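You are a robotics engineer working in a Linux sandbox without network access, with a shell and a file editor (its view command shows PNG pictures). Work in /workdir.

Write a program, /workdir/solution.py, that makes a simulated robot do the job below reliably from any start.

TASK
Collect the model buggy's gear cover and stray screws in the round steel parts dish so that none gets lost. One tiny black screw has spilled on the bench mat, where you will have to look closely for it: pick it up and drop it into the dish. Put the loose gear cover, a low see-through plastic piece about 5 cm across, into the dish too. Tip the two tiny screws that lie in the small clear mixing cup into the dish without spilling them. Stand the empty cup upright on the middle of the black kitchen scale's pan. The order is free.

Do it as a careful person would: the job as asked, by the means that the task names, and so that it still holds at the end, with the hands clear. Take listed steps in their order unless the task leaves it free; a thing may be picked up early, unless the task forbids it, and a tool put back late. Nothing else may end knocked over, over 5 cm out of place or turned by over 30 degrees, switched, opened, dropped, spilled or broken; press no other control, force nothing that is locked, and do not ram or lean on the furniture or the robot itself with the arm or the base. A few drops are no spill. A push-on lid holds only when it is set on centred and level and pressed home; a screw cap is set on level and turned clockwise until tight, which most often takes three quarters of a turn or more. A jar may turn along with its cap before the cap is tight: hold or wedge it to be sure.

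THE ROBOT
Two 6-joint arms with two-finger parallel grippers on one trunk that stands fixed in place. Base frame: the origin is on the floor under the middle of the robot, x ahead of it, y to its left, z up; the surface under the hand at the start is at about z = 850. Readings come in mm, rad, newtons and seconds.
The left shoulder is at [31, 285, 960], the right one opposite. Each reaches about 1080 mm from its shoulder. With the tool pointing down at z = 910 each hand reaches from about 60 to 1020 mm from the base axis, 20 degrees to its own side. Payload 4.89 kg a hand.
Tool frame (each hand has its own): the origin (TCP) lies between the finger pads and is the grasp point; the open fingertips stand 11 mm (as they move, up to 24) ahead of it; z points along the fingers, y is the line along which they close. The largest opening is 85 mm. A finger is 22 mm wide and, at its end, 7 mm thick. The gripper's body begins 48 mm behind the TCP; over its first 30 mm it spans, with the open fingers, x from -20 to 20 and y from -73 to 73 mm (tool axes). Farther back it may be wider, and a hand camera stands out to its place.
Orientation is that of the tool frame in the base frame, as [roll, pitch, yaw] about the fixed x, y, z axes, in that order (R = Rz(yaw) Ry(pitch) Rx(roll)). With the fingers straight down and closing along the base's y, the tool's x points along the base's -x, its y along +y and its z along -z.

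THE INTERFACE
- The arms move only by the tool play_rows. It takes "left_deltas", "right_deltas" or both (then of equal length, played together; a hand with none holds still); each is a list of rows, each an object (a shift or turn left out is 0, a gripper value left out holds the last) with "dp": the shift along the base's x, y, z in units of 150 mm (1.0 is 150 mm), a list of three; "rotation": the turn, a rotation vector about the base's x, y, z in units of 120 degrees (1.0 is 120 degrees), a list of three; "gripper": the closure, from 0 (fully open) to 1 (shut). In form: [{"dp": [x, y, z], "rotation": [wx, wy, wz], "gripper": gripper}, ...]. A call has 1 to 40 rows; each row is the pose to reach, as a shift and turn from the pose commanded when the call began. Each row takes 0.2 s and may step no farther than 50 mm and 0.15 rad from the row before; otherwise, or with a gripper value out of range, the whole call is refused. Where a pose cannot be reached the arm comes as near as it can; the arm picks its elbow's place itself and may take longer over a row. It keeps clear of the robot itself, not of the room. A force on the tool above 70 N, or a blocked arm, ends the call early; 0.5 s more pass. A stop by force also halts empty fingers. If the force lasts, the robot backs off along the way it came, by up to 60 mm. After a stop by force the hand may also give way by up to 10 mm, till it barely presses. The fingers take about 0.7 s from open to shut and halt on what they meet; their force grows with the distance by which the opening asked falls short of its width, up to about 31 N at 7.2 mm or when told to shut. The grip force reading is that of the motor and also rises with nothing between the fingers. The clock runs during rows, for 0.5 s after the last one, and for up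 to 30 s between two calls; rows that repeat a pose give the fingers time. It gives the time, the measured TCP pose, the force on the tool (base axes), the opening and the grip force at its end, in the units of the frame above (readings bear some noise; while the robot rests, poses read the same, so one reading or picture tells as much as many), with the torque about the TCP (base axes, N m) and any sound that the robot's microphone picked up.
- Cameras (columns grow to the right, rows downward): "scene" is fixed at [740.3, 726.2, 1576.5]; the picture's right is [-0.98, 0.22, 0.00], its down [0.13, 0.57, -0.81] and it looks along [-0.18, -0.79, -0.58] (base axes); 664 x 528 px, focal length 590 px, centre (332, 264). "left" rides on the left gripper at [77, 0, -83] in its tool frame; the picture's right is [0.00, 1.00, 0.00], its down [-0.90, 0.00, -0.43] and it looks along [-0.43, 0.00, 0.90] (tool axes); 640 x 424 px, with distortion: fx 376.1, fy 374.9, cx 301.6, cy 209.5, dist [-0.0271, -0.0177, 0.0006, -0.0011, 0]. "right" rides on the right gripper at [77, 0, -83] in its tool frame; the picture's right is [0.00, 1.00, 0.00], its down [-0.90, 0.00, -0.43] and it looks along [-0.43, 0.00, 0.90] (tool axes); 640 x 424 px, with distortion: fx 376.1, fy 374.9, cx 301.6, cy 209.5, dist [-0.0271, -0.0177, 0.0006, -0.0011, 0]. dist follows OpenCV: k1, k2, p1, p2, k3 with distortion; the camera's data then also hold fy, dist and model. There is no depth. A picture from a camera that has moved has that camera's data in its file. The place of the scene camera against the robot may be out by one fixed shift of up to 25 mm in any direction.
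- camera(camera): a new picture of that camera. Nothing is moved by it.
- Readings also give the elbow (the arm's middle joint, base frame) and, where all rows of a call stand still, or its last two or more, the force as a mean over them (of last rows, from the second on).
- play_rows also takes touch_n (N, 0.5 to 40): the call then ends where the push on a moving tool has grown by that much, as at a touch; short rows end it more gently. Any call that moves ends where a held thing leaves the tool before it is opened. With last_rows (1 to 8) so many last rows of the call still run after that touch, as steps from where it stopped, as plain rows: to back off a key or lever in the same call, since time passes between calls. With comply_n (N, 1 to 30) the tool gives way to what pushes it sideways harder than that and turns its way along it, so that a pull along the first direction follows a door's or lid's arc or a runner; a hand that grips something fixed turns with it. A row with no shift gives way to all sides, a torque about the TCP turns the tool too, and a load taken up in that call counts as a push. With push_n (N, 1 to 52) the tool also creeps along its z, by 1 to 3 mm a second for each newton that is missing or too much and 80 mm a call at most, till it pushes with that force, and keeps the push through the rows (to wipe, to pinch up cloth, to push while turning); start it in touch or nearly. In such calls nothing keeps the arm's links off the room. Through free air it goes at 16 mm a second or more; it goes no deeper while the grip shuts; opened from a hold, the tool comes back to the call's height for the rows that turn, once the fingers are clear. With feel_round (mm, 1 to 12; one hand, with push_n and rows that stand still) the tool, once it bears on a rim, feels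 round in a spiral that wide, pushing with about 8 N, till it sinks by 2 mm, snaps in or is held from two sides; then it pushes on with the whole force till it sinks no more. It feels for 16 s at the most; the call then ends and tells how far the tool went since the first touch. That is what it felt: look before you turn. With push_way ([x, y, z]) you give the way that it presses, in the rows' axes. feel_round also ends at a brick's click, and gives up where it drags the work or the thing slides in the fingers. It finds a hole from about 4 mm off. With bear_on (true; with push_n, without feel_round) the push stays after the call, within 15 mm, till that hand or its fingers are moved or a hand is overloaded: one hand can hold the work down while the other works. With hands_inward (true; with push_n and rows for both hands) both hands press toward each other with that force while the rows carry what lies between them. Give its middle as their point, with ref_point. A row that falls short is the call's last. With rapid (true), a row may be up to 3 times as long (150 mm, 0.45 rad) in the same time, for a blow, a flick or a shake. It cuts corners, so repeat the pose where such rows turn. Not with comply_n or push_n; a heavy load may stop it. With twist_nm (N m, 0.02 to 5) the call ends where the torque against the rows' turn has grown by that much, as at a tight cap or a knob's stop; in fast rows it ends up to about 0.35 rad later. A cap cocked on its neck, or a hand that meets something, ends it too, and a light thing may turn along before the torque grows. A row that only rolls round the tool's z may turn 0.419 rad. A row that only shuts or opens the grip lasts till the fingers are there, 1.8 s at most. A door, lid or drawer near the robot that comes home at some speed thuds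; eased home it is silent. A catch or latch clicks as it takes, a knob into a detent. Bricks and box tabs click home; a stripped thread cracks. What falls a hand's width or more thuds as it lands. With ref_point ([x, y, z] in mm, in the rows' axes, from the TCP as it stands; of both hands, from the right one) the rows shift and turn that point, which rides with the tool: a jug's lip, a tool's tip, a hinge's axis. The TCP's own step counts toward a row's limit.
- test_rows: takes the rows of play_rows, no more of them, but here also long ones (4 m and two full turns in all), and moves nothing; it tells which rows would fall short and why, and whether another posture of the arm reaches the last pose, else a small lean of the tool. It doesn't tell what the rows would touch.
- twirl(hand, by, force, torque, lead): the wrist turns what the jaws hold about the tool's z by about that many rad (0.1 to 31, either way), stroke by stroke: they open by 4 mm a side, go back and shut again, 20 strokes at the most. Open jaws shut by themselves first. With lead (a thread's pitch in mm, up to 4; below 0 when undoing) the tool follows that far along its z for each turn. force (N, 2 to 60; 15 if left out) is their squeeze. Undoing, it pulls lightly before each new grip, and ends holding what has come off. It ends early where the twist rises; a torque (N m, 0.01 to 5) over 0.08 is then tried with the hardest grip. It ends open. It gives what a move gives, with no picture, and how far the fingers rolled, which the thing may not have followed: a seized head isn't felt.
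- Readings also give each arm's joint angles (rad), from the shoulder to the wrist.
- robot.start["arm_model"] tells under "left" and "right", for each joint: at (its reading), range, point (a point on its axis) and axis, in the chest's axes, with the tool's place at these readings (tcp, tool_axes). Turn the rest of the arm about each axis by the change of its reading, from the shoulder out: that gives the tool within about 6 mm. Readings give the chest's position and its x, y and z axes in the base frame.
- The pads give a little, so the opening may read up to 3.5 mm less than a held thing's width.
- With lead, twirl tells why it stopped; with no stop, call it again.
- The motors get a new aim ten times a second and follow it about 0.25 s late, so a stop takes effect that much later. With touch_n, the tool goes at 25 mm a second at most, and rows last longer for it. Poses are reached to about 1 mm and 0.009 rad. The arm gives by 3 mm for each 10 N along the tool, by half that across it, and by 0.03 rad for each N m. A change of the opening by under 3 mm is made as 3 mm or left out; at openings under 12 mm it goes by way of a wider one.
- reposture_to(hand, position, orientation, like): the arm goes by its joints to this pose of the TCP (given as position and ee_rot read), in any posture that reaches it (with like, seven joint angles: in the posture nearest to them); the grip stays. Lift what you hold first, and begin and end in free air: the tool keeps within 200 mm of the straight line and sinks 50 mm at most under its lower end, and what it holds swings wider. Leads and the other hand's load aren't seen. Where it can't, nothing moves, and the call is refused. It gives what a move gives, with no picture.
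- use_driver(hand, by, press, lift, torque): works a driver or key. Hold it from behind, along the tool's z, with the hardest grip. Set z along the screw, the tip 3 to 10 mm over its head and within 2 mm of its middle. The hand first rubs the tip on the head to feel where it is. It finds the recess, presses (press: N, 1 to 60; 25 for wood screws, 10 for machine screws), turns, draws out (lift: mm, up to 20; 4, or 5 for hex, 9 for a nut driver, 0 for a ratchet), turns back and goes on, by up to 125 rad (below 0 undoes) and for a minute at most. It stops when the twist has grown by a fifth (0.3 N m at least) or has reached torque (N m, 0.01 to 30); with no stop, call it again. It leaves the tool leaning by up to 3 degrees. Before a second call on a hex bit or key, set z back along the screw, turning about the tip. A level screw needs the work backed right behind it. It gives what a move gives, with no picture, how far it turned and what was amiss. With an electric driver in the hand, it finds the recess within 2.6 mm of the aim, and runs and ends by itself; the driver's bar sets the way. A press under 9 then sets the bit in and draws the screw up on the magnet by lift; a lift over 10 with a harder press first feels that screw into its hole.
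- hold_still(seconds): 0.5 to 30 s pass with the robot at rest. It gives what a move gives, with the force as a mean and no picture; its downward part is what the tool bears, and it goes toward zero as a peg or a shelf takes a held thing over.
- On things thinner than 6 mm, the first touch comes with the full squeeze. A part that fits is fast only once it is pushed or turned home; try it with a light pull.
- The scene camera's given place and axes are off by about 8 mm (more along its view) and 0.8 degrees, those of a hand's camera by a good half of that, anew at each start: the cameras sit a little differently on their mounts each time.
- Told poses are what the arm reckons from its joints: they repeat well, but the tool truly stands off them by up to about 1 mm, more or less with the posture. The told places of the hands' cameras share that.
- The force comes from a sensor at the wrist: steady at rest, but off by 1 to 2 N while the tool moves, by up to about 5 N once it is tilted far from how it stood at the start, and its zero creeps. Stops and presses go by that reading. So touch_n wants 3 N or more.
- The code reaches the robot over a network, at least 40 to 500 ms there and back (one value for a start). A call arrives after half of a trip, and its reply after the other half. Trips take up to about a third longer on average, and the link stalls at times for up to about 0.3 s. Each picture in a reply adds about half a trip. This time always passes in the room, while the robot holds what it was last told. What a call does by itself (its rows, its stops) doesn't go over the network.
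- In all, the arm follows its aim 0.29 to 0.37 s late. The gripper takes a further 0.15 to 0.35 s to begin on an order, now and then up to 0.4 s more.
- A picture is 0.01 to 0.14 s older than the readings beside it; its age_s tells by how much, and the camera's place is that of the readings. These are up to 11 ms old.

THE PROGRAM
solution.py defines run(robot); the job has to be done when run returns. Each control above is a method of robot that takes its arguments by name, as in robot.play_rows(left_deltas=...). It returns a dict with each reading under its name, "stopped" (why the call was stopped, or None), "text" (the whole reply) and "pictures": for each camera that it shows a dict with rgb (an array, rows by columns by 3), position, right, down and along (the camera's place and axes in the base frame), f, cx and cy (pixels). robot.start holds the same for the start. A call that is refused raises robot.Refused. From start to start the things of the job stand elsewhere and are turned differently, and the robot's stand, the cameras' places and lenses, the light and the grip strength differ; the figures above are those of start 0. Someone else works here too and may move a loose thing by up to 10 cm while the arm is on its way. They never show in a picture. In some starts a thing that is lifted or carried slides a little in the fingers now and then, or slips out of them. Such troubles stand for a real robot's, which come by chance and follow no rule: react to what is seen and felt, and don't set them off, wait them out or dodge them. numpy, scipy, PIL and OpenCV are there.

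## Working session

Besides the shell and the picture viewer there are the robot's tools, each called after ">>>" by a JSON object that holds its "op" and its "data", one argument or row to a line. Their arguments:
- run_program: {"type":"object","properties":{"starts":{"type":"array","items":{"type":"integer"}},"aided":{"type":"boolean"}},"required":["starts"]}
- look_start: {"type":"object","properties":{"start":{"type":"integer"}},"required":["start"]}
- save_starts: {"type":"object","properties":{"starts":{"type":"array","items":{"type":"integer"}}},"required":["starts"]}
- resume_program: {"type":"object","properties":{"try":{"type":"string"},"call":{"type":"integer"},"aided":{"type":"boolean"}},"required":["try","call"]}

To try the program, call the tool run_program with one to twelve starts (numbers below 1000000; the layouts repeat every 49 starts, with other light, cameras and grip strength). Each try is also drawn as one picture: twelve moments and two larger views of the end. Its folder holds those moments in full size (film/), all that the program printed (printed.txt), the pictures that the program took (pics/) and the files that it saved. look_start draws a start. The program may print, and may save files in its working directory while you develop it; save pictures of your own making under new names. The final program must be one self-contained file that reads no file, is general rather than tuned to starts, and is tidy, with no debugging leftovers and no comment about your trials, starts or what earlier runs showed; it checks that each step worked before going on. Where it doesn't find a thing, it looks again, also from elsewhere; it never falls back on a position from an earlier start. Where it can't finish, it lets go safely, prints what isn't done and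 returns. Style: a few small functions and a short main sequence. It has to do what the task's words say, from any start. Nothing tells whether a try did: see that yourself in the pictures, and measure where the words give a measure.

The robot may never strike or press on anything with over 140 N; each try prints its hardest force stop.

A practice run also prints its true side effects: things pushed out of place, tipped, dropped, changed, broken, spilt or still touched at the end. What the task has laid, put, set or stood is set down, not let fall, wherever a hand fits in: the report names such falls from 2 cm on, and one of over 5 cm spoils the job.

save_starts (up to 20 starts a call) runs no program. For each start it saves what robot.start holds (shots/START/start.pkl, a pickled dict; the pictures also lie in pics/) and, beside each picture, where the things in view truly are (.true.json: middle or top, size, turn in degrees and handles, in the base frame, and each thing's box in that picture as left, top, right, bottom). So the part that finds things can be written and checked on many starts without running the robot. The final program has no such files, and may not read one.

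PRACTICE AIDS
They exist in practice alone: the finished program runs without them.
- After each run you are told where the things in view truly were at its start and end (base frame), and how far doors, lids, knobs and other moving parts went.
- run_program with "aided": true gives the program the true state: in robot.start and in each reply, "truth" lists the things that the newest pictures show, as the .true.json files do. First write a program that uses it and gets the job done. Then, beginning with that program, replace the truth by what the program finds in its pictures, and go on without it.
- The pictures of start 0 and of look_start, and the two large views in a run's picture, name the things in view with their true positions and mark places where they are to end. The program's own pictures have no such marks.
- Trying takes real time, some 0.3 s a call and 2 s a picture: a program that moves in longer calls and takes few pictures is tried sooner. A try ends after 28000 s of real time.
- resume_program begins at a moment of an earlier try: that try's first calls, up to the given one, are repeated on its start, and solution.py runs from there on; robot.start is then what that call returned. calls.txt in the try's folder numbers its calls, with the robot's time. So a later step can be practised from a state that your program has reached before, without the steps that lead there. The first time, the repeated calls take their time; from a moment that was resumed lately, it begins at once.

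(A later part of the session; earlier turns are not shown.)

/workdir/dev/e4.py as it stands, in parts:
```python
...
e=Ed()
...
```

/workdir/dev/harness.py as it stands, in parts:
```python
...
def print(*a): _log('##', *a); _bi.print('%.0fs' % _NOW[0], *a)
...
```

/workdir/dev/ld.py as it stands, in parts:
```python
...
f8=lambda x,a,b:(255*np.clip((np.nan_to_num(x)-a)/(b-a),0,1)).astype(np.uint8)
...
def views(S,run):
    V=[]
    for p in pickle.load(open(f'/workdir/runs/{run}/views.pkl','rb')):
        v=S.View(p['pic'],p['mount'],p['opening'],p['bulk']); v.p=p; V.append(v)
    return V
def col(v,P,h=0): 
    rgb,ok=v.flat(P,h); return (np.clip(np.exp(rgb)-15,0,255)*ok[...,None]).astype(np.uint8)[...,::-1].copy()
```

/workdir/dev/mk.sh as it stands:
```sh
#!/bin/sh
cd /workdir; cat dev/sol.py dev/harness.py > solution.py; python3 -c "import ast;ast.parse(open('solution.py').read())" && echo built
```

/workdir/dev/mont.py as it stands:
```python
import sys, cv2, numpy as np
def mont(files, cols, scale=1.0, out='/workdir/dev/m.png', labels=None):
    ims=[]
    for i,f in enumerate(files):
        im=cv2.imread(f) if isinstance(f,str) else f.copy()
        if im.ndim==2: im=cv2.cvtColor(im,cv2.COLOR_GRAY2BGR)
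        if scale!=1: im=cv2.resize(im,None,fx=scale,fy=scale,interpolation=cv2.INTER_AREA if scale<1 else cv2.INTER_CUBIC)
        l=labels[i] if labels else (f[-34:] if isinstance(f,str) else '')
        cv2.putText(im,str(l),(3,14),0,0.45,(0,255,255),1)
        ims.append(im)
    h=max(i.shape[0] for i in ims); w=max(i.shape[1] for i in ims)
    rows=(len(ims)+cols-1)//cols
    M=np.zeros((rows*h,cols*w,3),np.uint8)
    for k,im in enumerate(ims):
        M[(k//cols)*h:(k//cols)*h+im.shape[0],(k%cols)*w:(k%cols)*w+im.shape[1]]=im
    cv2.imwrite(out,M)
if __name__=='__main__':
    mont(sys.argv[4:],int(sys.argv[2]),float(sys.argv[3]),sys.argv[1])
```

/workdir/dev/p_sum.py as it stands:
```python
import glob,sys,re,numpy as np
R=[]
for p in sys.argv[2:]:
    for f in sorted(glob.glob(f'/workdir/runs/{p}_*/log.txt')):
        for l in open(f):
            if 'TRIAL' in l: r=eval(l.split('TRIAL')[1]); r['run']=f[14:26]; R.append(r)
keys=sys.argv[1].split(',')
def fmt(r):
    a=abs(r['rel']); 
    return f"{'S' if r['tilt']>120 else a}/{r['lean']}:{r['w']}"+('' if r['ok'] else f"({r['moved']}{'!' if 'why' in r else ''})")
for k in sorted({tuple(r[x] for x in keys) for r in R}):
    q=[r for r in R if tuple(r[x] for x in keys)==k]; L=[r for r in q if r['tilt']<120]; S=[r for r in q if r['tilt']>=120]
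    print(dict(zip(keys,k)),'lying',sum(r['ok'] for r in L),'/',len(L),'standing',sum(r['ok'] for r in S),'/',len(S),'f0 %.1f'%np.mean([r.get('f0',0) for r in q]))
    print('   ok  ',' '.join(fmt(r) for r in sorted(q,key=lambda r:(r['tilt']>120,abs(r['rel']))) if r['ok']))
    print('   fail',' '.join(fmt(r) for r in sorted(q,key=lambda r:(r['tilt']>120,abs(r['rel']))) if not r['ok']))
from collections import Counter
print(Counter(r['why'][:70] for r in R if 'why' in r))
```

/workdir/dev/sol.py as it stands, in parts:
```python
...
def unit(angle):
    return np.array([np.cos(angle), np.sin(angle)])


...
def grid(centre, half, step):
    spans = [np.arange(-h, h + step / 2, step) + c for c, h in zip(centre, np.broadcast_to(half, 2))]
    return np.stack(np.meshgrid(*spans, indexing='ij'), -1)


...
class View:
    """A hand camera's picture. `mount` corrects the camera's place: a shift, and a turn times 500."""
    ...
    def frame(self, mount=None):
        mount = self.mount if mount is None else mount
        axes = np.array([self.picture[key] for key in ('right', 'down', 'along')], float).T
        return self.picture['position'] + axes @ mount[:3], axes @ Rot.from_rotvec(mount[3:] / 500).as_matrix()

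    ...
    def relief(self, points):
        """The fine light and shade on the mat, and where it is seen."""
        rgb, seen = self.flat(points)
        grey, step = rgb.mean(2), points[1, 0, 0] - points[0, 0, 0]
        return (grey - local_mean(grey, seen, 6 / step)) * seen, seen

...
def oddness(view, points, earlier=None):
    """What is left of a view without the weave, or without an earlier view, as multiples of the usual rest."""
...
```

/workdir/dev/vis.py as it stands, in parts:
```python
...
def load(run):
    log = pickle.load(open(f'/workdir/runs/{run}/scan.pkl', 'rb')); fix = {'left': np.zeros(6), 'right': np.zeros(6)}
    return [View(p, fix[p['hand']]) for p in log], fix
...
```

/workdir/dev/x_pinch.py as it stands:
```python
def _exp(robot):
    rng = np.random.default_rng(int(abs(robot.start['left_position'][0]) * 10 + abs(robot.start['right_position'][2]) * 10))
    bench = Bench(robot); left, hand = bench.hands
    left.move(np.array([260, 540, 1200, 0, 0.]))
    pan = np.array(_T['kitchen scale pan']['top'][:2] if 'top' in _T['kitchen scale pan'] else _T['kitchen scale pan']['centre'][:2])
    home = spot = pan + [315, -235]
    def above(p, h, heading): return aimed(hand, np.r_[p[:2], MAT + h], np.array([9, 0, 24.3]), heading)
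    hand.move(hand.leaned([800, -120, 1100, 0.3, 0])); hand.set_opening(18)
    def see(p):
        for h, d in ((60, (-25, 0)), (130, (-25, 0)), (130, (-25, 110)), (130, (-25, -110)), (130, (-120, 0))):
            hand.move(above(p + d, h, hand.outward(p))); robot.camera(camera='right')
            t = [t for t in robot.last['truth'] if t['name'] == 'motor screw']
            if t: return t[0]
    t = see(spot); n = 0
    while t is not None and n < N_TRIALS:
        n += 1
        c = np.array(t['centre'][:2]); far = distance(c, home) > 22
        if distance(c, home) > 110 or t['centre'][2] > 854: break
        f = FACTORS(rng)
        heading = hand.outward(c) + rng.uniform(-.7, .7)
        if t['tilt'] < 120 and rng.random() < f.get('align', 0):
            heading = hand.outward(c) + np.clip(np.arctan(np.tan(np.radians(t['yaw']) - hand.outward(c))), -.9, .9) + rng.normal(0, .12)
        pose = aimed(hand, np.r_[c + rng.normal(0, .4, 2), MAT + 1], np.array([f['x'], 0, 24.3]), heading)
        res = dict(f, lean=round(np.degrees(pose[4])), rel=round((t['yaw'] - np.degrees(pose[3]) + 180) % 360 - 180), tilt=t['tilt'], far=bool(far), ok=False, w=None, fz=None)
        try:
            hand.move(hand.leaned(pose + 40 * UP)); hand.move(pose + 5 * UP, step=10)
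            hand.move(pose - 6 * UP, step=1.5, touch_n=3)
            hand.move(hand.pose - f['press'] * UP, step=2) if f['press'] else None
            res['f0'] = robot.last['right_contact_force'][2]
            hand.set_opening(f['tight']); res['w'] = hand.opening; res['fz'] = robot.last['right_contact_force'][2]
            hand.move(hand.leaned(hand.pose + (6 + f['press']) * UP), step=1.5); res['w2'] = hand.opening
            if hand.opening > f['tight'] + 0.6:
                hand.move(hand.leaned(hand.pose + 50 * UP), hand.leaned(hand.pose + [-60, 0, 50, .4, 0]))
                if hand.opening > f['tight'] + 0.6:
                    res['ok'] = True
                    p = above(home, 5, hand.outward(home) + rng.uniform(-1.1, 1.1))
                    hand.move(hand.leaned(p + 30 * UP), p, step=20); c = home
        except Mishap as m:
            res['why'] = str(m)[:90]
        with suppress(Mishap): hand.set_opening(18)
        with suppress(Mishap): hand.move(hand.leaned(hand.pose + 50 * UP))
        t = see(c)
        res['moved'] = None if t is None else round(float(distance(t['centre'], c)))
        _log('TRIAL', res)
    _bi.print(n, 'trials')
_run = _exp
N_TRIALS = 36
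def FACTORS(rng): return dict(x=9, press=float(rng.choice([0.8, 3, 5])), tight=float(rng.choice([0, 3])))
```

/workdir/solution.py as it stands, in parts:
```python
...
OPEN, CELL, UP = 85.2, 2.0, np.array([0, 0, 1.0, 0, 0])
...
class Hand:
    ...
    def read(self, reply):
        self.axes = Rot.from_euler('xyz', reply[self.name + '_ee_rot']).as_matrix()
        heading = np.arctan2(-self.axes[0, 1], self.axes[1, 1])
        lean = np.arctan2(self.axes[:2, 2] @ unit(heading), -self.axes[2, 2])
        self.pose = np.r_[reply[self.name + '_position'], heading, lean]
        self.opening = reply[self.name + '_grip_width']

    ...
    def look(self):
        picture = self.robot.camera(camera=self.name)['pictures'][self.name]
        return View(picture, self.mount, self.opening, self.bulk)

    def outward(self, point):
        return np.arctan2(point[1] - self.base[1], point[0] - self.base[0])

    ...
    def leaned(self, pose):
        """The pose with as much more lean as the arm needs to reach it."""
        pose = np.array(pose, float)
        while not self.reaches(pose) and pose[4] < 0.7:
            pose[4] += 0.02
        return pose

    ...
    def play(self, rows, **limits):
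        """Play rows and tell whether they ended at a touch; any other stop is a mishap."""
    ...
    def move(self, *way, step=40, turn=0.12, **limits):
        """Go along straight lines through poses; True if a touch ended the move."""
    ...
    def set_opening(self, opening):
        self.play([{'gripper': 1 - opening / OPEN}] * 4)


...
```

```bash
cd /workdir; ls runs/031_start34/pics | head -8; cat > dev/t51.py <<'E'
import sys,glob,pickle,cv2,numpy as np
sys.path.insert(0,'/workdir/dev')
from mont import mont
ims=[];lab=[]
for run in sys.argv[1:]:
    P=pickle.load(open(f'/workdir/runs/{run}/views.pkl','rb')); last=None
    for i,p in enumerate(P):
        c=p['pic']
        for t in p['truth'] or []:
            if t['name']=='motor screw' and c['position'][2]<990 and t['centre'][2]<855 and t['tilt']<120 and (t['yaw']!=last):
                last=t['yaw']; A=np.array([c['right'],c['down'],c['along']]); c0=t['centre']
                g=np.linspace(10,-10,150); Q=np.dstack([c0[0]+g[:,None]+0*g,c0[1]+g[None]+0*g[:,None],np.full((150,150),852)])
                q=(Q-c['position'])@A.T; u,v=q[...,0]/q[...,2]*c['f']+c['cx'],q[...,1]/q[...,2]*c['f']+c['cy']
                im=cv2.remap(np.ascontiguousarray(c['rgb'][...,::-1]),u.astype('f4'),v.astype('f4'),cv2.INTER_CUBIC); a=np.radians(t['yaw'])
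                cv2.line(im,(128,128),(int(128-20*np.sin(a)),int(128-20*np.cos(a))),(0,0,255),2); cv2.circle(im,(128,128),3,(0,255,0),-1)
                ims.append(im); lab.append(f"{t['yaw']:.0f} t{t['tilt']}")
mont(ims[:40],8,1.0,labels=lab)
E
python3 dev/t51.py 020_start150 020_start52 019_start106
```

```text
000_left.json
000_left.png
000_right.json
000_right.png
000_scene.json
000_scene.png
006_right.json
006_right.png
```

View /workdir/dev/m.png

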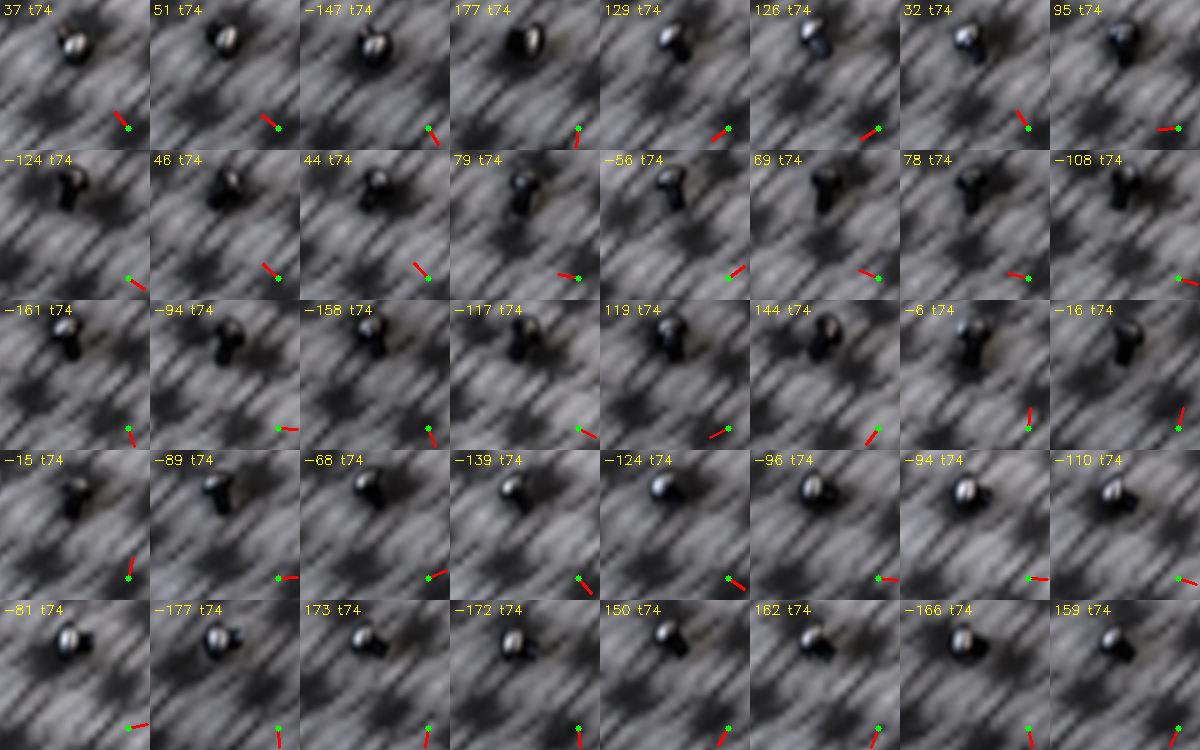

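```bash
cd /workdir; cat dev/ld.py; cat > dev/t52.py <<'E'
import sys,glob,pickle,cv2,numpy as np,time
sys.path.insert(0,'/workdir/dev')
from mont import mont
import sol as S
from sol import *
def collect():
    out=[]
    for d in sorted(glob.glob('/workdir/runs/0[12]*/views.pkl')):
        P=pickle.load(open(d,'rb')); prev=None; n=0
        for i,p in enumerate(P):
            c=p['pic']; t=[t for t in p['truth'] or [] if t['name']=='motor screw' and t['centre'][2]<855]
            if t and i>=24 and p['bulk']==0:
                r=np.linalg.norm(np.array(t[0]['centre'])-c['position'])
                if r<160 and prev is not None and prev[1]==t[0] and prev[2]==i-1 and n<12: out.append((d.split('/')[-2],i,prev[0],p,t[0])); n+=1
                prev=(p,t[0],i)
    return out
D=collect(); print(len(D)); pickle.dump(D,open('/workdir/dev/screwviews.pkl','wb'))
from collections import Counter
print(Counter(d[0] for d in D))
E
python3 dev/t52.py
```

```text
import pickle, numpy as np, sys
sys.path.insert(0,'/workdir/dev')
from mont import mont
f8=lambda x,a,b:(255*np.clip((np.nan_to_num(x)-a)/(b-a),0,1)).astype(np.uint8)
def load7(S,n):
    import os
    if not os.path.exists(f'/workdir/dev/fix_007_start{n}.pkl'):
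        import prep; prep.loadc(f'007_start{n}')
    fix=pickle.load(open(f'/workdir/dev/fix_007_start{n}.pkl','rb'))
    V=[]
    for p in pickle.load(open(f'/workdir/runs/007_start{n}/scan.pkl','rb')):
        v=S.View(p,fix[p['hand']],p['width']); v.tag=p['tag']; V.append(v)
    return V
def tru(V,name):
    for v in V:
        for t in v.pic['truth']:
            if t['name']==name: return np.array(t.get('centre',t.get('top')))[:2]
def views(S,run):
    V=[]
    for p in pickle.load(open(f'/workdir/runs/{run}/views.pkl','rb')):
        v=S.View(p['pic'],p['mount'],p['opening'],p['bulk']); v.p=p; V.append(v)
    return V
def col(v,P,h=0): 
    rgb,ok=v.flat(P,h); return (np.clip(np.exp(rgb)-15,0,255)*ok[...,None]).astype(np.uint8)[...,::-1].copy()
135
Counter({'019_start106': 12, '019_start52': 12, '020_start150': 12, '020_start52': 12, '022_start199': 12, '022_start52': 12, '017_start52': 4, '023_start60': 4, '010_start53': 3, '024_start115': 3, '025_start110': 3, '010_start49': 2, '015_start50': 2, '017_start66': 2, '023_start64': 2, '023_start68': 2, '024_start101': 2, '028_start34': 2, '010_start50': 1, '010_start55': 1, '010_start58': 1, '010_start59': 1, '015_start49': 1, '015_start53': 1, '015_start57': 1, '017_start51': 1, '017_start57': 1, '017_start67': 1, '023_start51': 1, '023_start57': 1, '023_start58': 1, '023_start59': 1, '023_start62': 1, '024_start100': 1, '024_start106': 1, '024_start109': 1, '024_start113': 1, '024_start117': 1, '024_start62': 1, '025_start100': 1, '025_start102': 1, '025_start103': 1, '025_start104': 1, '025_start105': 1, '025_start107': 1, '025_start108': 1, '025_start112': 1, '025_start114': 1, '025_start98': 1, '025_start99': 1})
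```

```bash
cd /workdir; cat > dev/t53.py <<'E'
import sys,glob,pickle,cv2,numpy as np,time
sys.path.insert(0,'/workdir/dev')
from mont import mont
from ld import f8,col
import sol as S
from sol import *
D=pickle.load(open('/workdir/dev/screwviews.pkl','rb'))
import os
if not os.path.exists('/workdir/dev/screwrest.pkl'):
    R=[]
    for run,i,a,b,t in D:
        V=[View(p['pic'],p['mount'],p['opening'],p['bulk']) for p in (a,b)]
        pts=grid(t['centre'][:2],48,0.25); o=[]
        for v in V:
            rest,_=oddness(v,pts); rel=v.relief(pts)[0]; k=192
            cut=np.s_[k-48:k+49,k-48:k+49]
            o.append(dict(rest=rest[cut].astype('f4'),rel=rel[cut].astype('f4'),rgb=col(v,pts)[cut],eye=v.frame()[0]))
        R.append((run,i,t,o))
    pickle.dump(R,open('/workdir/dev/screwrest.pkl','wb'))
R=pickle.load(open('/workdir/dev/screwrest.pkl','rb'))
ims=[]
for run,i,t,o in R[::6]:
    v=o[1]; up=lambda x: cv2.resize(np.ascontiguousarray(x[16:-16,16:-16][::-1,::-1]),(130,130),interpolation=cv2.INTER_CUBIC)
    g=lambda x: cv2.cvtColor(x,cv2.COLOR_GRAY2BGR)
    ims.append(np.hstack([up(v['rgb']),g(up(f8(v['rest'],-20,20))),g(up(f8(v['rel']-v['rest']*0,-1.2,1.2)))]))
mont(ims,3,1.0,labels=[r[0][:12] for r in R[::6]])
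E
time python3 dev/t53.py
```

```text
real	1m47.580s
user	1m39.312s
sys	0m11.064s
```

View /workdir/dev/m.png

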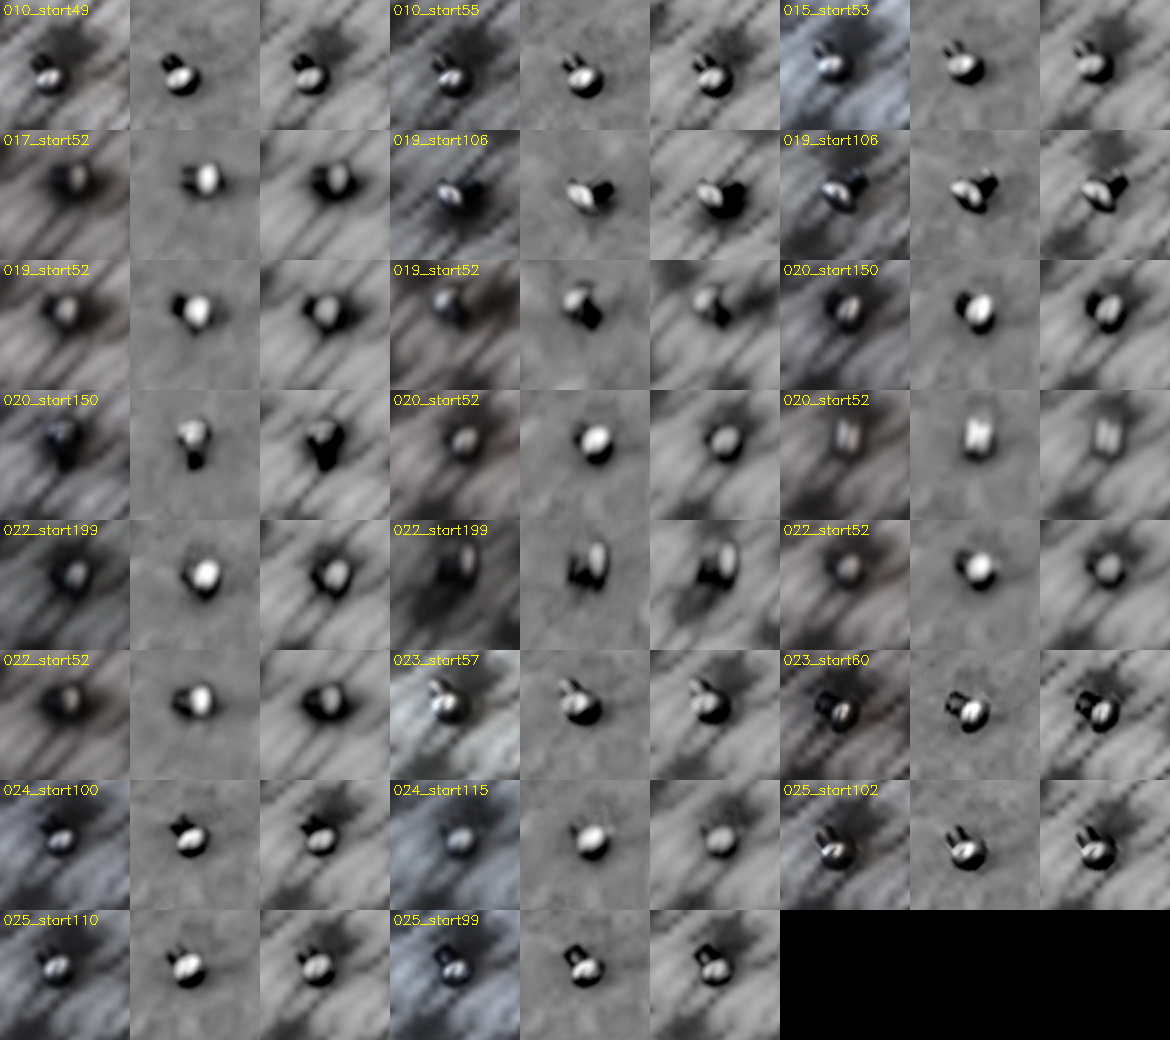

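```bash
cd /workdir; cat > dev/t54.py <<'E'
import sys,glob,pickle,cv2,numpy as np,time
sys.path.insert(0,'/workdir/dev')
from mont import mont
from ld import f8,col
from sol import *
R=pickle.load(open('/workdir/dev/screwrest.pkl','rb'))
ANG=np.radians(range(0,360,10)); T=np.arange(0,6.3,0.4)
def sil(circles,angle,eye,tilt):
    pts=np.array([[s,r*np.cos(t),r*np.sin(t)] for s,r in circles for t in T])
    b=Rot.from_euler('yz',[tilt,angle]).apply(pts)+[0,0,1.5]
    sh=b[:,:2]-b[:,2:]*eye[:2]/eye[2]; sh+=1.5*eye[:2]/eye[2]
    hull=cv2.convexHull(np.round(8*(sh[:,::-1]*4+20)).astype(np.int32))
    return cv2.fillConvexPoly(np.zeros((41,41),np.uint8),hull,1,shift=3)>0
def scores(v,c,k=8,c0=0.4,wd=0.0,hl=1.6,sl=2.6):
    rest=v['rest']; e=np.minimum(np.abs(rest)/k,1); e=np.maximum(e,0)-c0; dark=np.clip(-rest/k,-1,1)
    eye=v['eye']-[*c[:2],850]; out=[]
    for a in ANG:
        head=sil([(-0.5,2),(-hl+.3,2),(-hl-.4,1.2)],a,eye,0.28); shank=sil([(-0.5,1),(sl,1)],a,eye,0.28)&~head
        s=cv2.filter2D(e.astype('f4'),-1,(head|shank).astype('f4'))+wd*cv2.filter2D(dark.astype('f4'),-1,shank.astype('f4'))
        out.append(s[24:-24,24:-24].max())
    return np.array(out)
if __name__=='__main__':
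    first=[r for r in R if r[2]['yaw']==37 and r[2]['tilt']<120]; print(len(first))
    for k in (4,6,9):
      for c0 in (0.4,0.55):
        for wd in (0,0.4,1):
            E=[]
            for run,i,t,o in first:
                s=[scores(v,t['centre'],k,c0,wd) for v in o]
                E.append([ (np.degrees(ANG[x.argmax()])-37+90)%180-90 for x in (s[0],s[1],s[0]+s[1])])
            E=np.abs(E); print(k,c0,wd,'median',np.median(E,0),'>20:',(E>20).sum(0),'>35',(E>35).sum(0))
E
time python3 dev/t54.py
```

```text
50
4 0.4 0 median [17. 17. 17.] >20: [22 23 22] >35 [15  9  8]
4 0.4 0.4 median [63. 63. 63.] >20: [37 48 43] >35 [36 42 41]
4 0.4 1 median [58. 43. 53.] >20: [44 46 46] >35 [36 26 33]
4 0.55 0 median [17. 17. 17.] >20: [22 22 20] >35 [14  9  7]
4 0.55 0.4 median [63. 63. 63.] >20: [37 48 45] >35 [36 41 39]
4 0.55 1 median [53. 48. 53.] >20: [43 46 46] >35 [36 26 33]
6 0.4 0 median [ 7. 13.  7.] >20: [10 14  4] >35 [9 4 0]
6 0.4 0.4 median [58. 63. 63.] >20: [29 44 36] >35 [29 40 34]
6 0.4 1 median [53. 53. 53.] >20: [34 45 41] >35 [31 32 32]
6 0.55 0 median [7. 7. 7.] >20: [11 14  4] >35 [10  6  0]
6 0.55 0.4 median [58. 53. 63.] >20: [30 46 38] >35 [30 41 36]
6 0.55 1 median [53. 53. 53.] >20: [34 45 42] >35 [30 32 33]
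9 0.4 0 median [7. 7. 7.] >20: [2 8 2] >35 [1 2 0]
9 0.4 0.4 median [17. 53. 53.] >20: [24 34 30] >35 [24 34 29]
9 0.4 1 median [53. 53. 53.] >20: [30 39 36] >35 [30 34 33]
9 0.55 0 median [7. 7. 7.] >20: [2 9 2] >35 [1 4 0]
9 0.55 0.4 median [12. 53. 53.] >20: [24 35 31] >35 [24 34 30]
9 0.55 1 median [53. 53. 53.] >20: [30 41 38] >35 [30 35 33]
real	2m1.088s
user	2m1.090s
sys	0m0.155s
```

```bash
cd /workdir; cat > dev/t55.py <<'E'
from t54 import *
P=grid((0,0),5,0.25)
def tmpl(a,hl,hw,sl,sw):
    al,ac=P@unit(a),P@unit(a+np.pi/2)
    return ((np.hypot((al+1)/hl,ac/hw)<=0.5)|((al>-1)&(al<sl)&(np.abs(ac)<=sw/2))).astype('f4')
def sc(v,k,c0,Ts,p=1):
    rest=v['rest']; m=np.abs(rest)
    if k<1: k=k*np.percentile(m[32:-32,32:-32],95)
    e=(np.minimum(m/k,1)**p-c0).astype('f4')
    return np.array([cv2.filter2D(e,-1,t)[24:-24,24:-24].max() for t in Ts])
if __name__=='__main__':
  first=[r for r in R if r[2]['yaw']==37 and r[2]['tilt']<120]; lying=[r for r in R if r[2]['yaw']!=37 and r[2]['tilt']<120]
  for shape in ((4,4,2.6,2),(3.2,4,2.6,2),(3.2,4.4,2.8,2.2),(3.6,4.4,3,2.2),(2.6,4.4,2.6,2.2)):
    Ts=[tmpl(a,*shape) for a in ANG]
    for k in (9,13,20,0.4,0.6):
      for c0 in (0.4,):
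            E=[];C=[]
            for run,i,t,o in first:
                s=[sc(v,k,c0,Ts) for v in o]
                E.append([ (np.degrees(ANG[x.argmax()])-37+90)%180-90 for x in (s[0],s[1],s[0]+s[1])])
            for run,i,t,o in lying:
                s=[sc(v,k,c0,Ts) for v in o]; C.append((np.degrees(ANG[s[0].argmax()]-ANG[s[1].argmax()])+90)%180-90)
            B=np.median(E,0); E=np.abs(E); C=np.abs(C); print(shape,k,'bias',B,'median',np.median(E,0),'>20:',(E>20).sum(0),'>35',(E>35).sum(0),'| incons >25',(C>25).sum(),len(C))
E
cd dev; time python3 t55.py
```

```text
(4, 4, 2.6, 2) 9 bias [3. 3. 3.] median [ 3. 10.  3.] >20: [ 9 16 12] >35 [ 9 16 12] | incons >25 31 78
(4, 4, 2.6, 2) 13 bias [3. 3. 3.] median [3. 7. 3.] >20: [ 5 15 10] >35 [ 5 15 10] | incons >25 24 78
(4, 4, 2.6, 2) 20 bias [3. 3. 3.] median [7. 7. 3.] >20: [ 6 17 11] >35 [ 5 11 11] | incons >25 20 78
(4, 4, 2.6, 2) 0.4 bias [3. 3. 3.] median [15. 15. 13.] >20: [23 21 23] >35 [21 20 21] | incons >25 27 78
(4, 4, 2.6, 2) 0.6 bias [3. 3. 3.] median [3. 7. 3.] >20: [ 9 16 13] >35 [ 8 16 13] | incons >25 23 78
(3.2, 4, 2.6, 2) 9 bias [-7. -7. -7.] median [ 7. 25.  7.] >20: [19 26 18] >35 [17 19 17] | incons >25 31 78
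(3.2, 4, 2.6, 2) 13 bias [-7. -7. -7.] median [7. 7. 7.] >20: [12 16 11] >35 [ 9 10 11] | incons >25 24 78
(3.2, 4, 2.6, 2) 20 bias [3. 3. 3.] median [7. 7. 7.] >20: [10 13 10] >35 [ 7 10  8] | incons >25 23 78
(3.2, 4, 2.6, 2) 0.4 bias [-7. 13. -7.] median [30. 35. 27.] >20: [29 34 27] >35 [24 25 23] | incons >25 25 78
(3.2, 4, 2.6, 2) 0.6 bias [-7. -7. -7.] median [7. 7. 7.] >20: [17 16 14] >35 [14 10 14] | incons >25 26 78
(3.2, 4.4, 2.8, 2.2) 9 bias [3. 3. 3.] median [3. 3. 3.] >20: [7 5 7] >35 [7 3 7] | incons >25 30 78
(3.2, 4.4, 2.8, 2.2) 13 bias [3. 3. 3.] median [3. 3. 3.] >20: [2 4 2] >35 [2 3 2] | incons >25 22 78
(3.2, 4.4, 2.8, 2.2) 20 bias [3. 3. 3.] median [3. 3. 3.] >20: [2 4 4] >35 [2 2 2] | incons >25 23 78
(3.2, 4.4, 2.8, 2.2) 0.4 bias [3. 3. 3.] median [3. 7. 3.] >20: [13  7 10] >35 [12  6 10] | incons >25 33 78
(3.2, 4.4, 2.8, 2.2) 0.6 bias [3. 3. 3.] median [3. 7. 3.] >20: [6 4 5] >35 [6 3 5] | incons >25 29 78
(3.6, 4.4, 3, 2.2) 9 bias [-2. -7. -7.] median [7. 7. 7.] >20: [7 9 7] >35 [3 6 6] | incons >25 18 78
(3.6, 4.4, 3, 2.2) 13 bias [3. 3. 3.] median [3. 7. 3.] >20: [3 8 3] >35 [3 6 2] | incons >25 18 78
(3.6, 4.4, 3, 2.2) 20 bias [3. 3. 3.] median [3. 3. 3.] >20: [3 7 3] >35 [3 5 2] | incons >25 20 78
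(3.6, 4.4, 3, 2.2) 0.4 bias [-7. -7. -7.] median [7. 7. 7.] >20: [ 7 11  7] >35 [5 7 6] | incons >25 24 78
(3.6, 4.4, 3, 2.2) 0.6 bias [3. 3. 3.] median [7. 7. 7.] >20: [5 8 6] >35 [3 6 3] | incons >25 19 78
(2.6, 4.4, 2.6, 2.2) 9 bias [-2. -7. -7.] median [ 7. 17.  7.] >20: [17 20 17] >35 [17 20 17] | incons >25 33 78
(2.6, 4.4, 2.6, 2.2) 13 bias [-7. -7.  3.] median [7. 7. 7.] >20: [10 11 10] >35 [10 11  9] | incons >25 24 78
(2.6, 4.4, 2.6, 2.2) 20 bias [3. 3. 3.] median [7. 7. 7.] >20: [6 9 7] >35 [5 9 5] | incons >25 29 78
(2.6, 4.4, 2.6, 2.2) 0.4 bias [-7. -2. -7.] median [17. 37. 27.] >20: [24 26 25] >35 [24 26 25] | incons >25 30 78
(2.6, 4.4, 2.6, 2.2) 0.6 bias [-7. -7. -7.] median [7. 7. 7.] >20: [14 11 11] >35 [14 11 11] | incons >25 30 78
real	2m58.493s
user	2m58.500s
sys	0m0.112s
```

```bash
cd /workdir; python3 - <<'E'
s=open('dev/x_pinch.py').read()
s=s.replace("hand.move(above(p + d, h, hand.outward(p))); robot.camera(camera='right')","hand.move(above(p + d, h, hand.outward(p))); hand.look()")
s=s.replace("((60, (-25, 0)),","((35, (22, 10)),")
s=s.replace("hand.set_opening(18)\n    def see","hand.set_opening(44)\n    def see").replace("with suppress(Mishap): hand.set_opening(18)","with suppress(Mishap): hand.set_opening(44)")
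s=s.replace("np.array([f['x'], 0, 24.3]), heading)","np.array([f['x'], f['sweep'] * rng.choice([-1, 1]), 24.3]), heading)")
s=s.replace("res = dict(f, lean","res = dict(f, pic=len(_PICS) - 1, heading=round(np.degrees(pose[3])), lean")
s=s.replace("hand.move(hand.leaned(pose + 40 * UP)); hand.move(pose + 5 * UP, step=10)","hand.set_opening(18 + 2 * f['sweep']); hand.move(hand.leaned(pose + 20 * UP), pose + 5 * UP, step=10)")
s=s.replace("hand.move(hand.pose - f['press'] * UP, step=2) if f['press'] else None","hand.play([{'dp': [0, 0, -f['press'] / 150]}] * 2)")
s=s.replace("N_TRIALS = 36","N_TRIALS = 60").replace("press=float(rng.choice([0.8, 3, 5])), tight=float(rng.choice([0, 3]))","press=float(rng.choice([0.8, 5])), tight=0, sweep=int(rng.choice([0, 8]))")
open('dev/x_pinch.py','w').write(s)
E
sh dev/mk.sh; cat dev/x_pinch.py >> solution.py
```

```text
built
```

>>> {"op": "run_program", "data": {
  "starts": [83,84,72,74],
  "aided": true
}}

```text
start 83: the program ran to its end; ended at 1500 s after 726 calls; force stops 0; side effects: none; picture: runs/032_start83/film.png
truly, at the start (base frame, mm): steel parts dish middle [580.0, -423.0, 871.0], turned -138.0 degrees; clear gear cover middle [796.0, 30.0, 858.0], turned -39.0 degrees; mixing cup middle [548.0, 60.0, 878.0], turned -131.0 degrees; kitchen scale pan top [608.0, 190.0, 868.0], turned -90.0 degrees; kitchen scale tare button middle [504.0, 135.0, 869.0], slid to -0.0 (shut 0.0, open 2.0)
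truly, at the end (base frame, mm): motor screw middle [926.0, -39.0, 852.0], turned -154.0 degrees; steel parts dish middle [580.0, -423.0, 871.0], turned -138.0 degrees; clear gear cover middle [796.0, 30.0, 858.0], turned -39.0 degrees; mixing cup middle [548.0, 60.0, 878.0], turned -131.0 degrees; kitchen scale pan top [608.0, 190.0, 868.0], turned -90.0 degrees; body clip middle [970.0, -60.0, 850.0], turned 165.0 degrees; body clip middle [985.0, -54.0, 850.0], turned 169.0 degrees; pinion gear middle [892.0, -6.0, 854.0], turned 110.0 degrees; cross wrench middle [865.0, -79.0, 854.0], turned -103.0 degrees; antenna tube middle [907.0, 62.0, 852.0], turned -111.0 degrees; wheel nut middle [967.0, 98.0, 880.0], turned 0.0 degrees; rear axle middle [967.0, 104.0, 880.0], turned to -0.0 degrees (shut 0.0, open 360.0); spiked rear wheel middle [967.0, 105.0, 880.0], turned 0.0 degrees; rear suspension arm middle [959.0, 133.0, 878.0], turned to -0.0 degrees (shut -2.0, open 11.0); run-in stand switch middle [942.0, -248.0, 880.0], slid to 0.0 (shut 0.0, open 8.0); ribbed front wheel middle [790.0, 100.0, 877.0], turned 0.0 degrees
truly, parts that move: kitchen scale tare button slides from 0 (shut) to 2 (open) mm: -0 at the start, -0 to -0 on the way, -0 at the end; run-in stand switch slides from 0 (shut) to 8 (open) mm: 0 at the start, 0 to 0 on the way, 0 at the end; run-in voltage dial turns from 0 (shut) to 90 (open) degrees: 0 at the start, 0 to 0 on the way, 0 at the end; front suspension arm turns from -2 (shut) to 11 (open) degrees: -0.1 at the start, -0.1 to -0.1 on the way, -0.1 at the end; rear suspension arm turns from -2 (shut) to 11 (open) degrees: -0 at the start, -0 to -0 on the way, -0 at the end; battery strap turns from 0 (shut) to 115 (open) degrees: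 -0 at the start, -0 to -0 on the way, -0 at the end; rear axle turns from 0 (shut) to 360 (open) degrees: -0 at the start, -0 to -0 on the way, -0 at the end; front axle turns from 0 (shut) to 360 (open) degrees: -0 at the start, -0 to -0 on the way, -0 at the end
60 trials
end 1500s 62 pics

start 84: the program ran to its end; ended at 1240 s after 710 calls; force stops 1, the hardest at 70 N; side effects: none; picture: runs/032_start84/film.png
truly, at the start (base frame, mm): steel parts dish middle [570.0, -373.0, 871.0], turned -101.0 degrees; clear gear cover middle [999.0, -181.0, 858.0], turned -152.0 degrees; mixing cup middle [489.0, -134.0, 878.0], turned 154.0 degrees; kitchen scale pan top [608.0, 140.0, 868.0], turned -90.0 degrees; kitchen scale tare button middle [504.0, 85.0, 869.0], slid to -0.0 (shut 0.0, open 2.0)
truly, at the end (base frame, mm): motor screw middle [925.0, -94.0, 852.0], turned 104.0 degrees; steel parts dish middle [570.0, -373.0, 871.0], turned -101.0 degrees; clear gear cover middle [999.0, -181.0, 858.0], turned -152.0 degrees; mixing cup middle [489.0, -134.0, 878.0], turned 154.0 degrees; kitchen scale pan top [608.0, 140.0, 868.0], turned -90.0 degrees; body clip middle [970.0, -108.0, 850.0], turned 163.0 degrees; body clip middle [985.0, -104.0, 850.0], turned 169.0 degrees; pinion gear middle [892.0, -56.0, 854.0], turned 110.0 degrees; cross wrench middle [865.0, -129.0, 854.0], turned -104.0 degrees; antenna tube middle [907.0, 11.0, 852.0], turned -111.0 degrees; wheel nut middle [967.0, 47.0, 880.0], turned 0.0 degrees; rear axle middle [967.0, 54.0, 880.0], turned to -0.0 degrees (shut 0.0, open 360.0); spiked rear wheel middle [967.0, 55.0, 880.0], turned 0.0 degrees; rear suspension arm middle [959.0, 83.0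, 878.0], turned to -0.0 degrees (shut -2.0, open 11.0); ribbed front wheel middle [790.0, 50.0, 877.0], turned 0.0 degrees; steering knuckle middle [790.0, 59.0, 877.0], turned to -0.0 degrees (shut -25.0, open 25.0)
truly, parts that move: kitchen scale tare button slides from 0 (shut) to 2 (open) mm: -0 at the start, -0 to -0 on the way, -0 at the end; steering knuckle turns from -25 (shut) to 25 (open) degrees: -0 at the start, -0 to -0 on the way, -0 at the end; front suspension arm turns from -2 (shut) to 11 (open) degrees: -0.1 at the start, -0.1 to -0.1 on the way, -0.1 at the end; run-in stand switch slides from 0 (shut) to 8 (open) mm: 0 at the start, 0 to 0 on the way, 0 at the end; drag link slides from -6 (shut) to 6 (open) mm: -0 at the start, -0 to -0 on the way, -0 at the end; steering bellcrank turns from -25 (shut) to 25 (open) degrees: -0 at the start, -0 to -0 on the way, -0 at the end; rear suspension arm turns from -2 (shut) to 11 (open) degrees: -0 at the start, -0 to -0 on the way, -0 at the end; battery strap turns from 0 (shut) to 115 (open) degrees: -0 at the start, -0 to -0 on the way, -0 at the end
60 trials
end 1240s 63 pics

start 72: the program ran to its end; ended at 1394 s after 689 calls; force stops 0; side effects: none; picture: runs/032_start72/film.png
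truly, at the start (base frame, mm): steel parts dish middle [533.0, -215.0, 871.0], turned -22.0 degrees; clear gear cover middle [777.0, 47.0, 858.0], turned 63.0 degrees; mixing cup middle [653.0, -54.0, 878.0], turned -24.0 degrees; kitchen scale pan top [608.0, 240.0, 868.0], turned -90.0 degrees; kitchen scale tare button middle [504.0, 185.0, 869.0], slid to -0.0 (shut 0.0, open 2.0)
truly, at the end (base frame, mm): motor screw middle [879.0, 0.0, 852.0], turned 53.0 degrees; steel parts dish middle [533.0, -215.0, 871.0], turned -22.0 degrees; clear gear cover middle [777.0, 47.0, 858.0], turned 63.0 degrees; mixing cup middle [653.0, -54.0, 878.0], turned -24.0 degrees; kitchen scale pan top [608.0, 240.0, 868.0], turned -90.0 degrees; pinion gear middle [890.0, 43.0, 854.0], turned 64.0 degrees; cross wrench middle [865.0, -19.0, 855.0], turned -102.0 degrees; antenna tube middle [904.0, 112.0, 852.0], turned -18.0 degrees; spiked rear wheel middle [967.0, 155.0, 880.0], turned 0.0 degrees; ribbed front wheel middle [790.0, 150.0, 877.0], turned 0.0 degrees; brushed motor middle [840.0, -170.0, 866.0], turned -90.0 degrees; rear suspension arm middle [959.0, 183.0, 878.0], turned to -0.0 degrees (shut -2.0, open 11.0); tie rod middle [805.0, 182.0, 877.0], slid to -0.0 (shut -7.0, open 7.0); run-in stand switch middle [941.0, -198.0, 880.0], slid to 0.0 (shut 0.0, open 8.0); front suspension arm middle [788.0, 187.0, 875.0], turned to -0.1 degrees (shut -2.0, open 11.0); drag link middle [829.0, 207.0, 879.0], slid to -0.0 (shut -6.0, open 6.0)
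truly, parts that move: kitchen scale tare button slides from 0 (shut) to 2 (open) mm: -0 at the start, -0 to -0 on the way, -0 at the end; run-in stand switch slides from 0 (shut) to 8 (open) mm: 0 at the start, 0 to 0 on the way, 0 at the end; run-in voltage dial turns from 0 (shut) to 90 (open) degrees: 0 at the start, 0 to 0 on the way, 0 at the end; rear suspension arm turns from -2 (shut) to 11 (open) degrees: -0 at the start, -0 to -0 on the way, -0 at the end; tie rod slides from -7 (shut) to 7 (open) mm: -0 at the start, -0 to -0 on the way, -0 at the end; battery strap turns from 0 (shut) to 115 (open) degrees: -0 at the start, -0 to -0 on the way, -0 at the end; drag link slides from -6 (shut) to 6 (open) mm: -0 at the start, -0 to -0 on the way, -0 at the end; rear axle turns from 0 (shut) to 360 (open) degrees: -0 at the start, -0 to -0 on the way, -0 at the end
60 trials
end 1393s 61 pics

start 74: the program ran to its end; ended at 679 s after 374 calls; force stops 0; side effects: none; picture: runs/032_start74/film.png
truly, at the start (base frame, mm): steel parts dish middle [527.0, -226.0, 871.0], turned 168.0 degrees; clear gear cover middle [968.0, -163.0, 858.0], turned -145.0 degrees; mixing cup middle [663.0, 37.0, 878.0], turned 64.0 degrees; kitchen scale pan top [608.0, 190.0, 868.0], turned -90.0 degrees; kitchen scale tare button middle [504.0, 135.0, 869.0], slid to -0.0 (shut 0.0, open 2.0)
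truly, at the end (base frame, mm): steel parts dish middle [527.0, -226.0, 871.0], turned 168.0 degrees; clear gear cover middle [968.0, -163.0, 858.0], turned -145.0 degrees; mixing cup middle [663.0, 37.0, 878.0], turned 64.0 degrees; cover screw middle [661.0, 32.0, 856.0], turned 64.0 degrees; cover screw middle [666.0, 43.0, 856.0], turned 64.0 degrees; kitchen scale pan top [608.0, 190.0, 868.0], turned -90.0 degrees; cross wrench middle [865.0, -79.0, 854.0], turned -103.0 degrees; wheel nut middle [790.0, 91.0, 877.0], turned 0.0 degrees; pinion gear middle [892.0, -6.0, 854.0], turned 110.0 degrees; ribbed front wheel middle [790.0, 100.0, 877.0], turned 0.0 degrees; steering knuckle middle [790.0, 109.0, 877.0], turned to -0.0 degrees (shut -25.0, open 25.0); tie rod middle [805.0, 132.0, 877.0], slid to -0.0 (shut -7.0, open 7.0); antenna tube middle [907.0, 61.0, 852.0], turned -111.0 degrees; front suspension arm middle [788.0, 137.0, 875.0], turned to -0.1 degrees (shut -2.0, open 11.0); drag link middle [829.0, 157.0, 879.0], slid to -0.0 (shut -6.0, open 6.0); brushed motor middle [840.0, -220.0, 866.0], turned -90.0 degrees
truly, parts that move: kitchen scale tare button slides from 0 (shut) to 2 (open) mm: -0 at the start, -0 to -0 on the way, -0 at the end; run-in stand switch slides from 0 (shut) to 8 (open) mm: 0 at the start, 0 to 0 on the way, 0 at the end; run-in voltage dial turns from 0 (shut) to 90 (open) degrees: 0 at the start, 0 to 0 on the way, 0 at the end; steering knuckle turns from -25 (shut) to 25 (open) degrees: -0 at the start, -0 to -0 on the way, -0 at the end; tie rod slides from -7 (shut) to 7 (open) mm: -0 at the start, -0 to -0 on the way, -0 at the end; rear suspension arm turns from -2 (shut) to 11 (open) degrees: -0 at the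 start, -0 to -0 on the way, -0 at the end; battery strap turns from 0 (shut) to 115 (open) degrees: -0 at the start, -0 to -0 on the way, -0 at the end; rear axle turns from 0 (shut) to 360 (open) degrees: -0 at the start, -0 to -0 on the way, -0 at the end
32 trials
end 679s 37 pics
```

```bash
cd /workdir; python3 dev/p_sum.py press,sweep 032
```

```text
{'press': 0.8, 'sweep': 0} lying 17 / 39 standing 10 / 10 f0 2.8
   ok   5/14:4.8 8/6:5.2 17/25:4.7 30/1:4.8 33/5:4.5 37/10:1.6 41/15:1.7 75/7:5.2 82/6:4.4 84/6:4.4 106/14:4.8 123/0:4.9 142/10:4.3 147/14:1.1 160/5:4.4 165/11:4.9 165/6:5.2 S/15:3.9 S/5:2.3 S/10:2.3 S/14:2.5 S/6:4.7 S/10:2.3 S/18:4.5 S/10:2.3 S/10:2.3 S/10:2.4
   fail 5/8:0.0(1!) 10/9:5.6(18!) 25/5:None(2!) 32/10:None(4!) 39/14:0.0(1!) 43/12:0.0(2!) 48/9:0.0(1!) 48/7:None(4!) 49/14:4.8(46!) 60/15:None(2!) 90/13:None(9!) 102/12:None(7!) 107/15:0.0(1) 116/9:4.4(1!) 151/6:4.8(1!) 152/23:0.0(1!) 153/17:5.9(63!) 153/9:0.0(2!) 157/25:0.0(2!) 166/21:0.0(7) 169/11:0.0(3!) 178/10:0.0(4!)
{'press': 0.8, 'sweep': 8} lying 26 / 44 standing 9 / 10 f0 2.6
   ok   7/15:4.8 11/11:4.3 14/7:6.0 18/13:5.3 24/10:5.2 37/10:4.9 43/7:5.2 48/16:2.5 48/12:4.4 60/5:2.9 69/9:4.9 74/16:4.8 93/15:4.8 107/4:5.2 116/5:4.4 126/10:4.8 136/5:4.4 148/7:5.9 149/8:4.8 150/23:4.5 161/10:4.8 161/12:5.9 164/9:4.8 167/15:4.5 169/11:5.2 173/9:4.3 S/10:4.3 S/17:5.9 S/15:4.8 S/14:4.5 S/13:4.5 S/5:2.3 S/9:4.3 S/6:2.3 S/14:4.8
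   fail 11/10:0.0(13) 19/5:0.0(20) 45/16:0.0(11) 61/14:0.0(9!) 65/6:0.0(9!) 81/11:0.0(9) 101/13:3.9(7!) 111/15:0.0(8!) 112/5:0.0(8!) 117/5:0.0(9!) 119/10:3.2(9!) 121/13:0.0(13) 125/10:4.3(9!) 148/14:None(6!) 152/11:3.2(9!) 156/13:0.0(8!) 156/9:0.0(7!) 158/15:3.1(5!) S/10:0.0(9!)
{'press': 5.0, 'sweep': 0} lying 24 / 39 standing 9 / 10 f0 8.1
   ok   17/14:1.7 25/10:5.2 25/7:4.7 32/11:5.9 46/9:4.9 60/10:6.0 64/7:4.3 66/5:4.7 67/13:4.8 74/7:5.2 83/11:4.3 89/10:4.9 103/14:4.5 112/9:4.8 114/6:4.7 143/11:4.3 147/7:4.4 147/6:4.7 161/7:1.6 165/10:4.3 168/9:5.6 172/10:5.2 174/10:5.2 180/10:4.3 S/8:4.4 S/7:4.7 S/13:2.3 S/6:2.3 S/10:2.3 S/14:4.5 S/10:2.3 S/5:3.6 S/10:4.3
   fail 0/14:0.0(2!) 17/6:5.7(1!) 45/13:4.5(36!) 48/9:5.2(12!) 55/6:5.7(2!) 61/17:3.9(6!) 62/9:4.9(1!) 62/9:4.4(1!) 102/12:0.0(4) 119/5:None(3!) 132/4:5.2(1!) 134/6:3.1(1!) 156/9:0.0(1!) 162/11:0.0(1!) 166/9:5.9(31!) S/6:2.3(3!)
{'press': 5.0, 'sweep': 8} lying 28 / 46 standing 10 / 14 f0 8.1
   ok   1/10:5.2 11/9:5.2 12/9:4.4 16/9:5.2 23/15:4.5 23/5:4.7 49/10:4.3 54/5:4.7 63/13:4.9 64/15:5.3 82/5:4.7 86/5:4.4 92/10:4.9 95/11:4.8 102/7:5.2 116/5:4.7 117/12:6.0 125/22:4.5 130/11:4.9 139/4:4.4 143/0:4.4 144/12:4.3 153/15:5.3 161/14:4.8 161/7:4.7 172/9:2.3 175/10:4.4 175/4:5.2 S/9:2.3 S/9:3.6 S/8:2.3 S/17:3.9 S/14:3.9 S/9:2.3 S/12:4.9 S/10:4.3 S/9:3.6 S/6:4.4
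   fail 16/16:None(8!) 26/9:0.0(6!) 28/10:4.3(8!) 59/17:0.0(10!) 70/10:0.0(9) 77/13:0.0(82) 88/21:2.3(14!) 91/3:0.0(9) 98/15:1.1(8!) 100/6:None(1!) 101/21:3.1(11!) 113/13:None(6!) 129/22:1.7(8!) 131/9:0.0(20) 137/14:1.1(19!) 148/7:0.0(11!) 165/16:2.8(9!) 176/10:0.0(5!) S/9:0.0(10!) S/14:0.0(7) S/5:0.0(9!) S/6:None(12!)
Counter({'stopped in row 6 (right hand): the held thing left the tool; the comma': 22, 'stopped in row 9 (right hand): the held thing left the tool; the comma': 12, 'stopped in row 5 (right hand): the held thing left the tool; the comma': 10, 'stopped in row 1 (right hand): the held thing left the tool; the comma': 7, 'stopped in row 8 (right hand): the held thing left the tool; the comma': 6, 'stopped in row 4 (right hand): the held thing left the tool; the comma': 5, 'stopped in row 7 (right hand): the held thing left the tool; the comma': 4, 'stopped in row 3 (right hand): the held thing left the tool; the comma': 4, 'stopped in row 2 (right hand): the held thing left the tool; the comma': 2, 'stopped in row 14 (right hand): the held thing left the tool; the comm': 1, 'stopped in row 10 (right hand): the held thing left the tool; the comm': 1, 'stopped in row 15 (right hand): the held thing left the tool; the comm': 1, 'stopped in row 1 (right hand): the force on the tool passed its limit ': 1, 'stopped in row 16 (right hand): the held thing left the tool; the comm': 1})
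```

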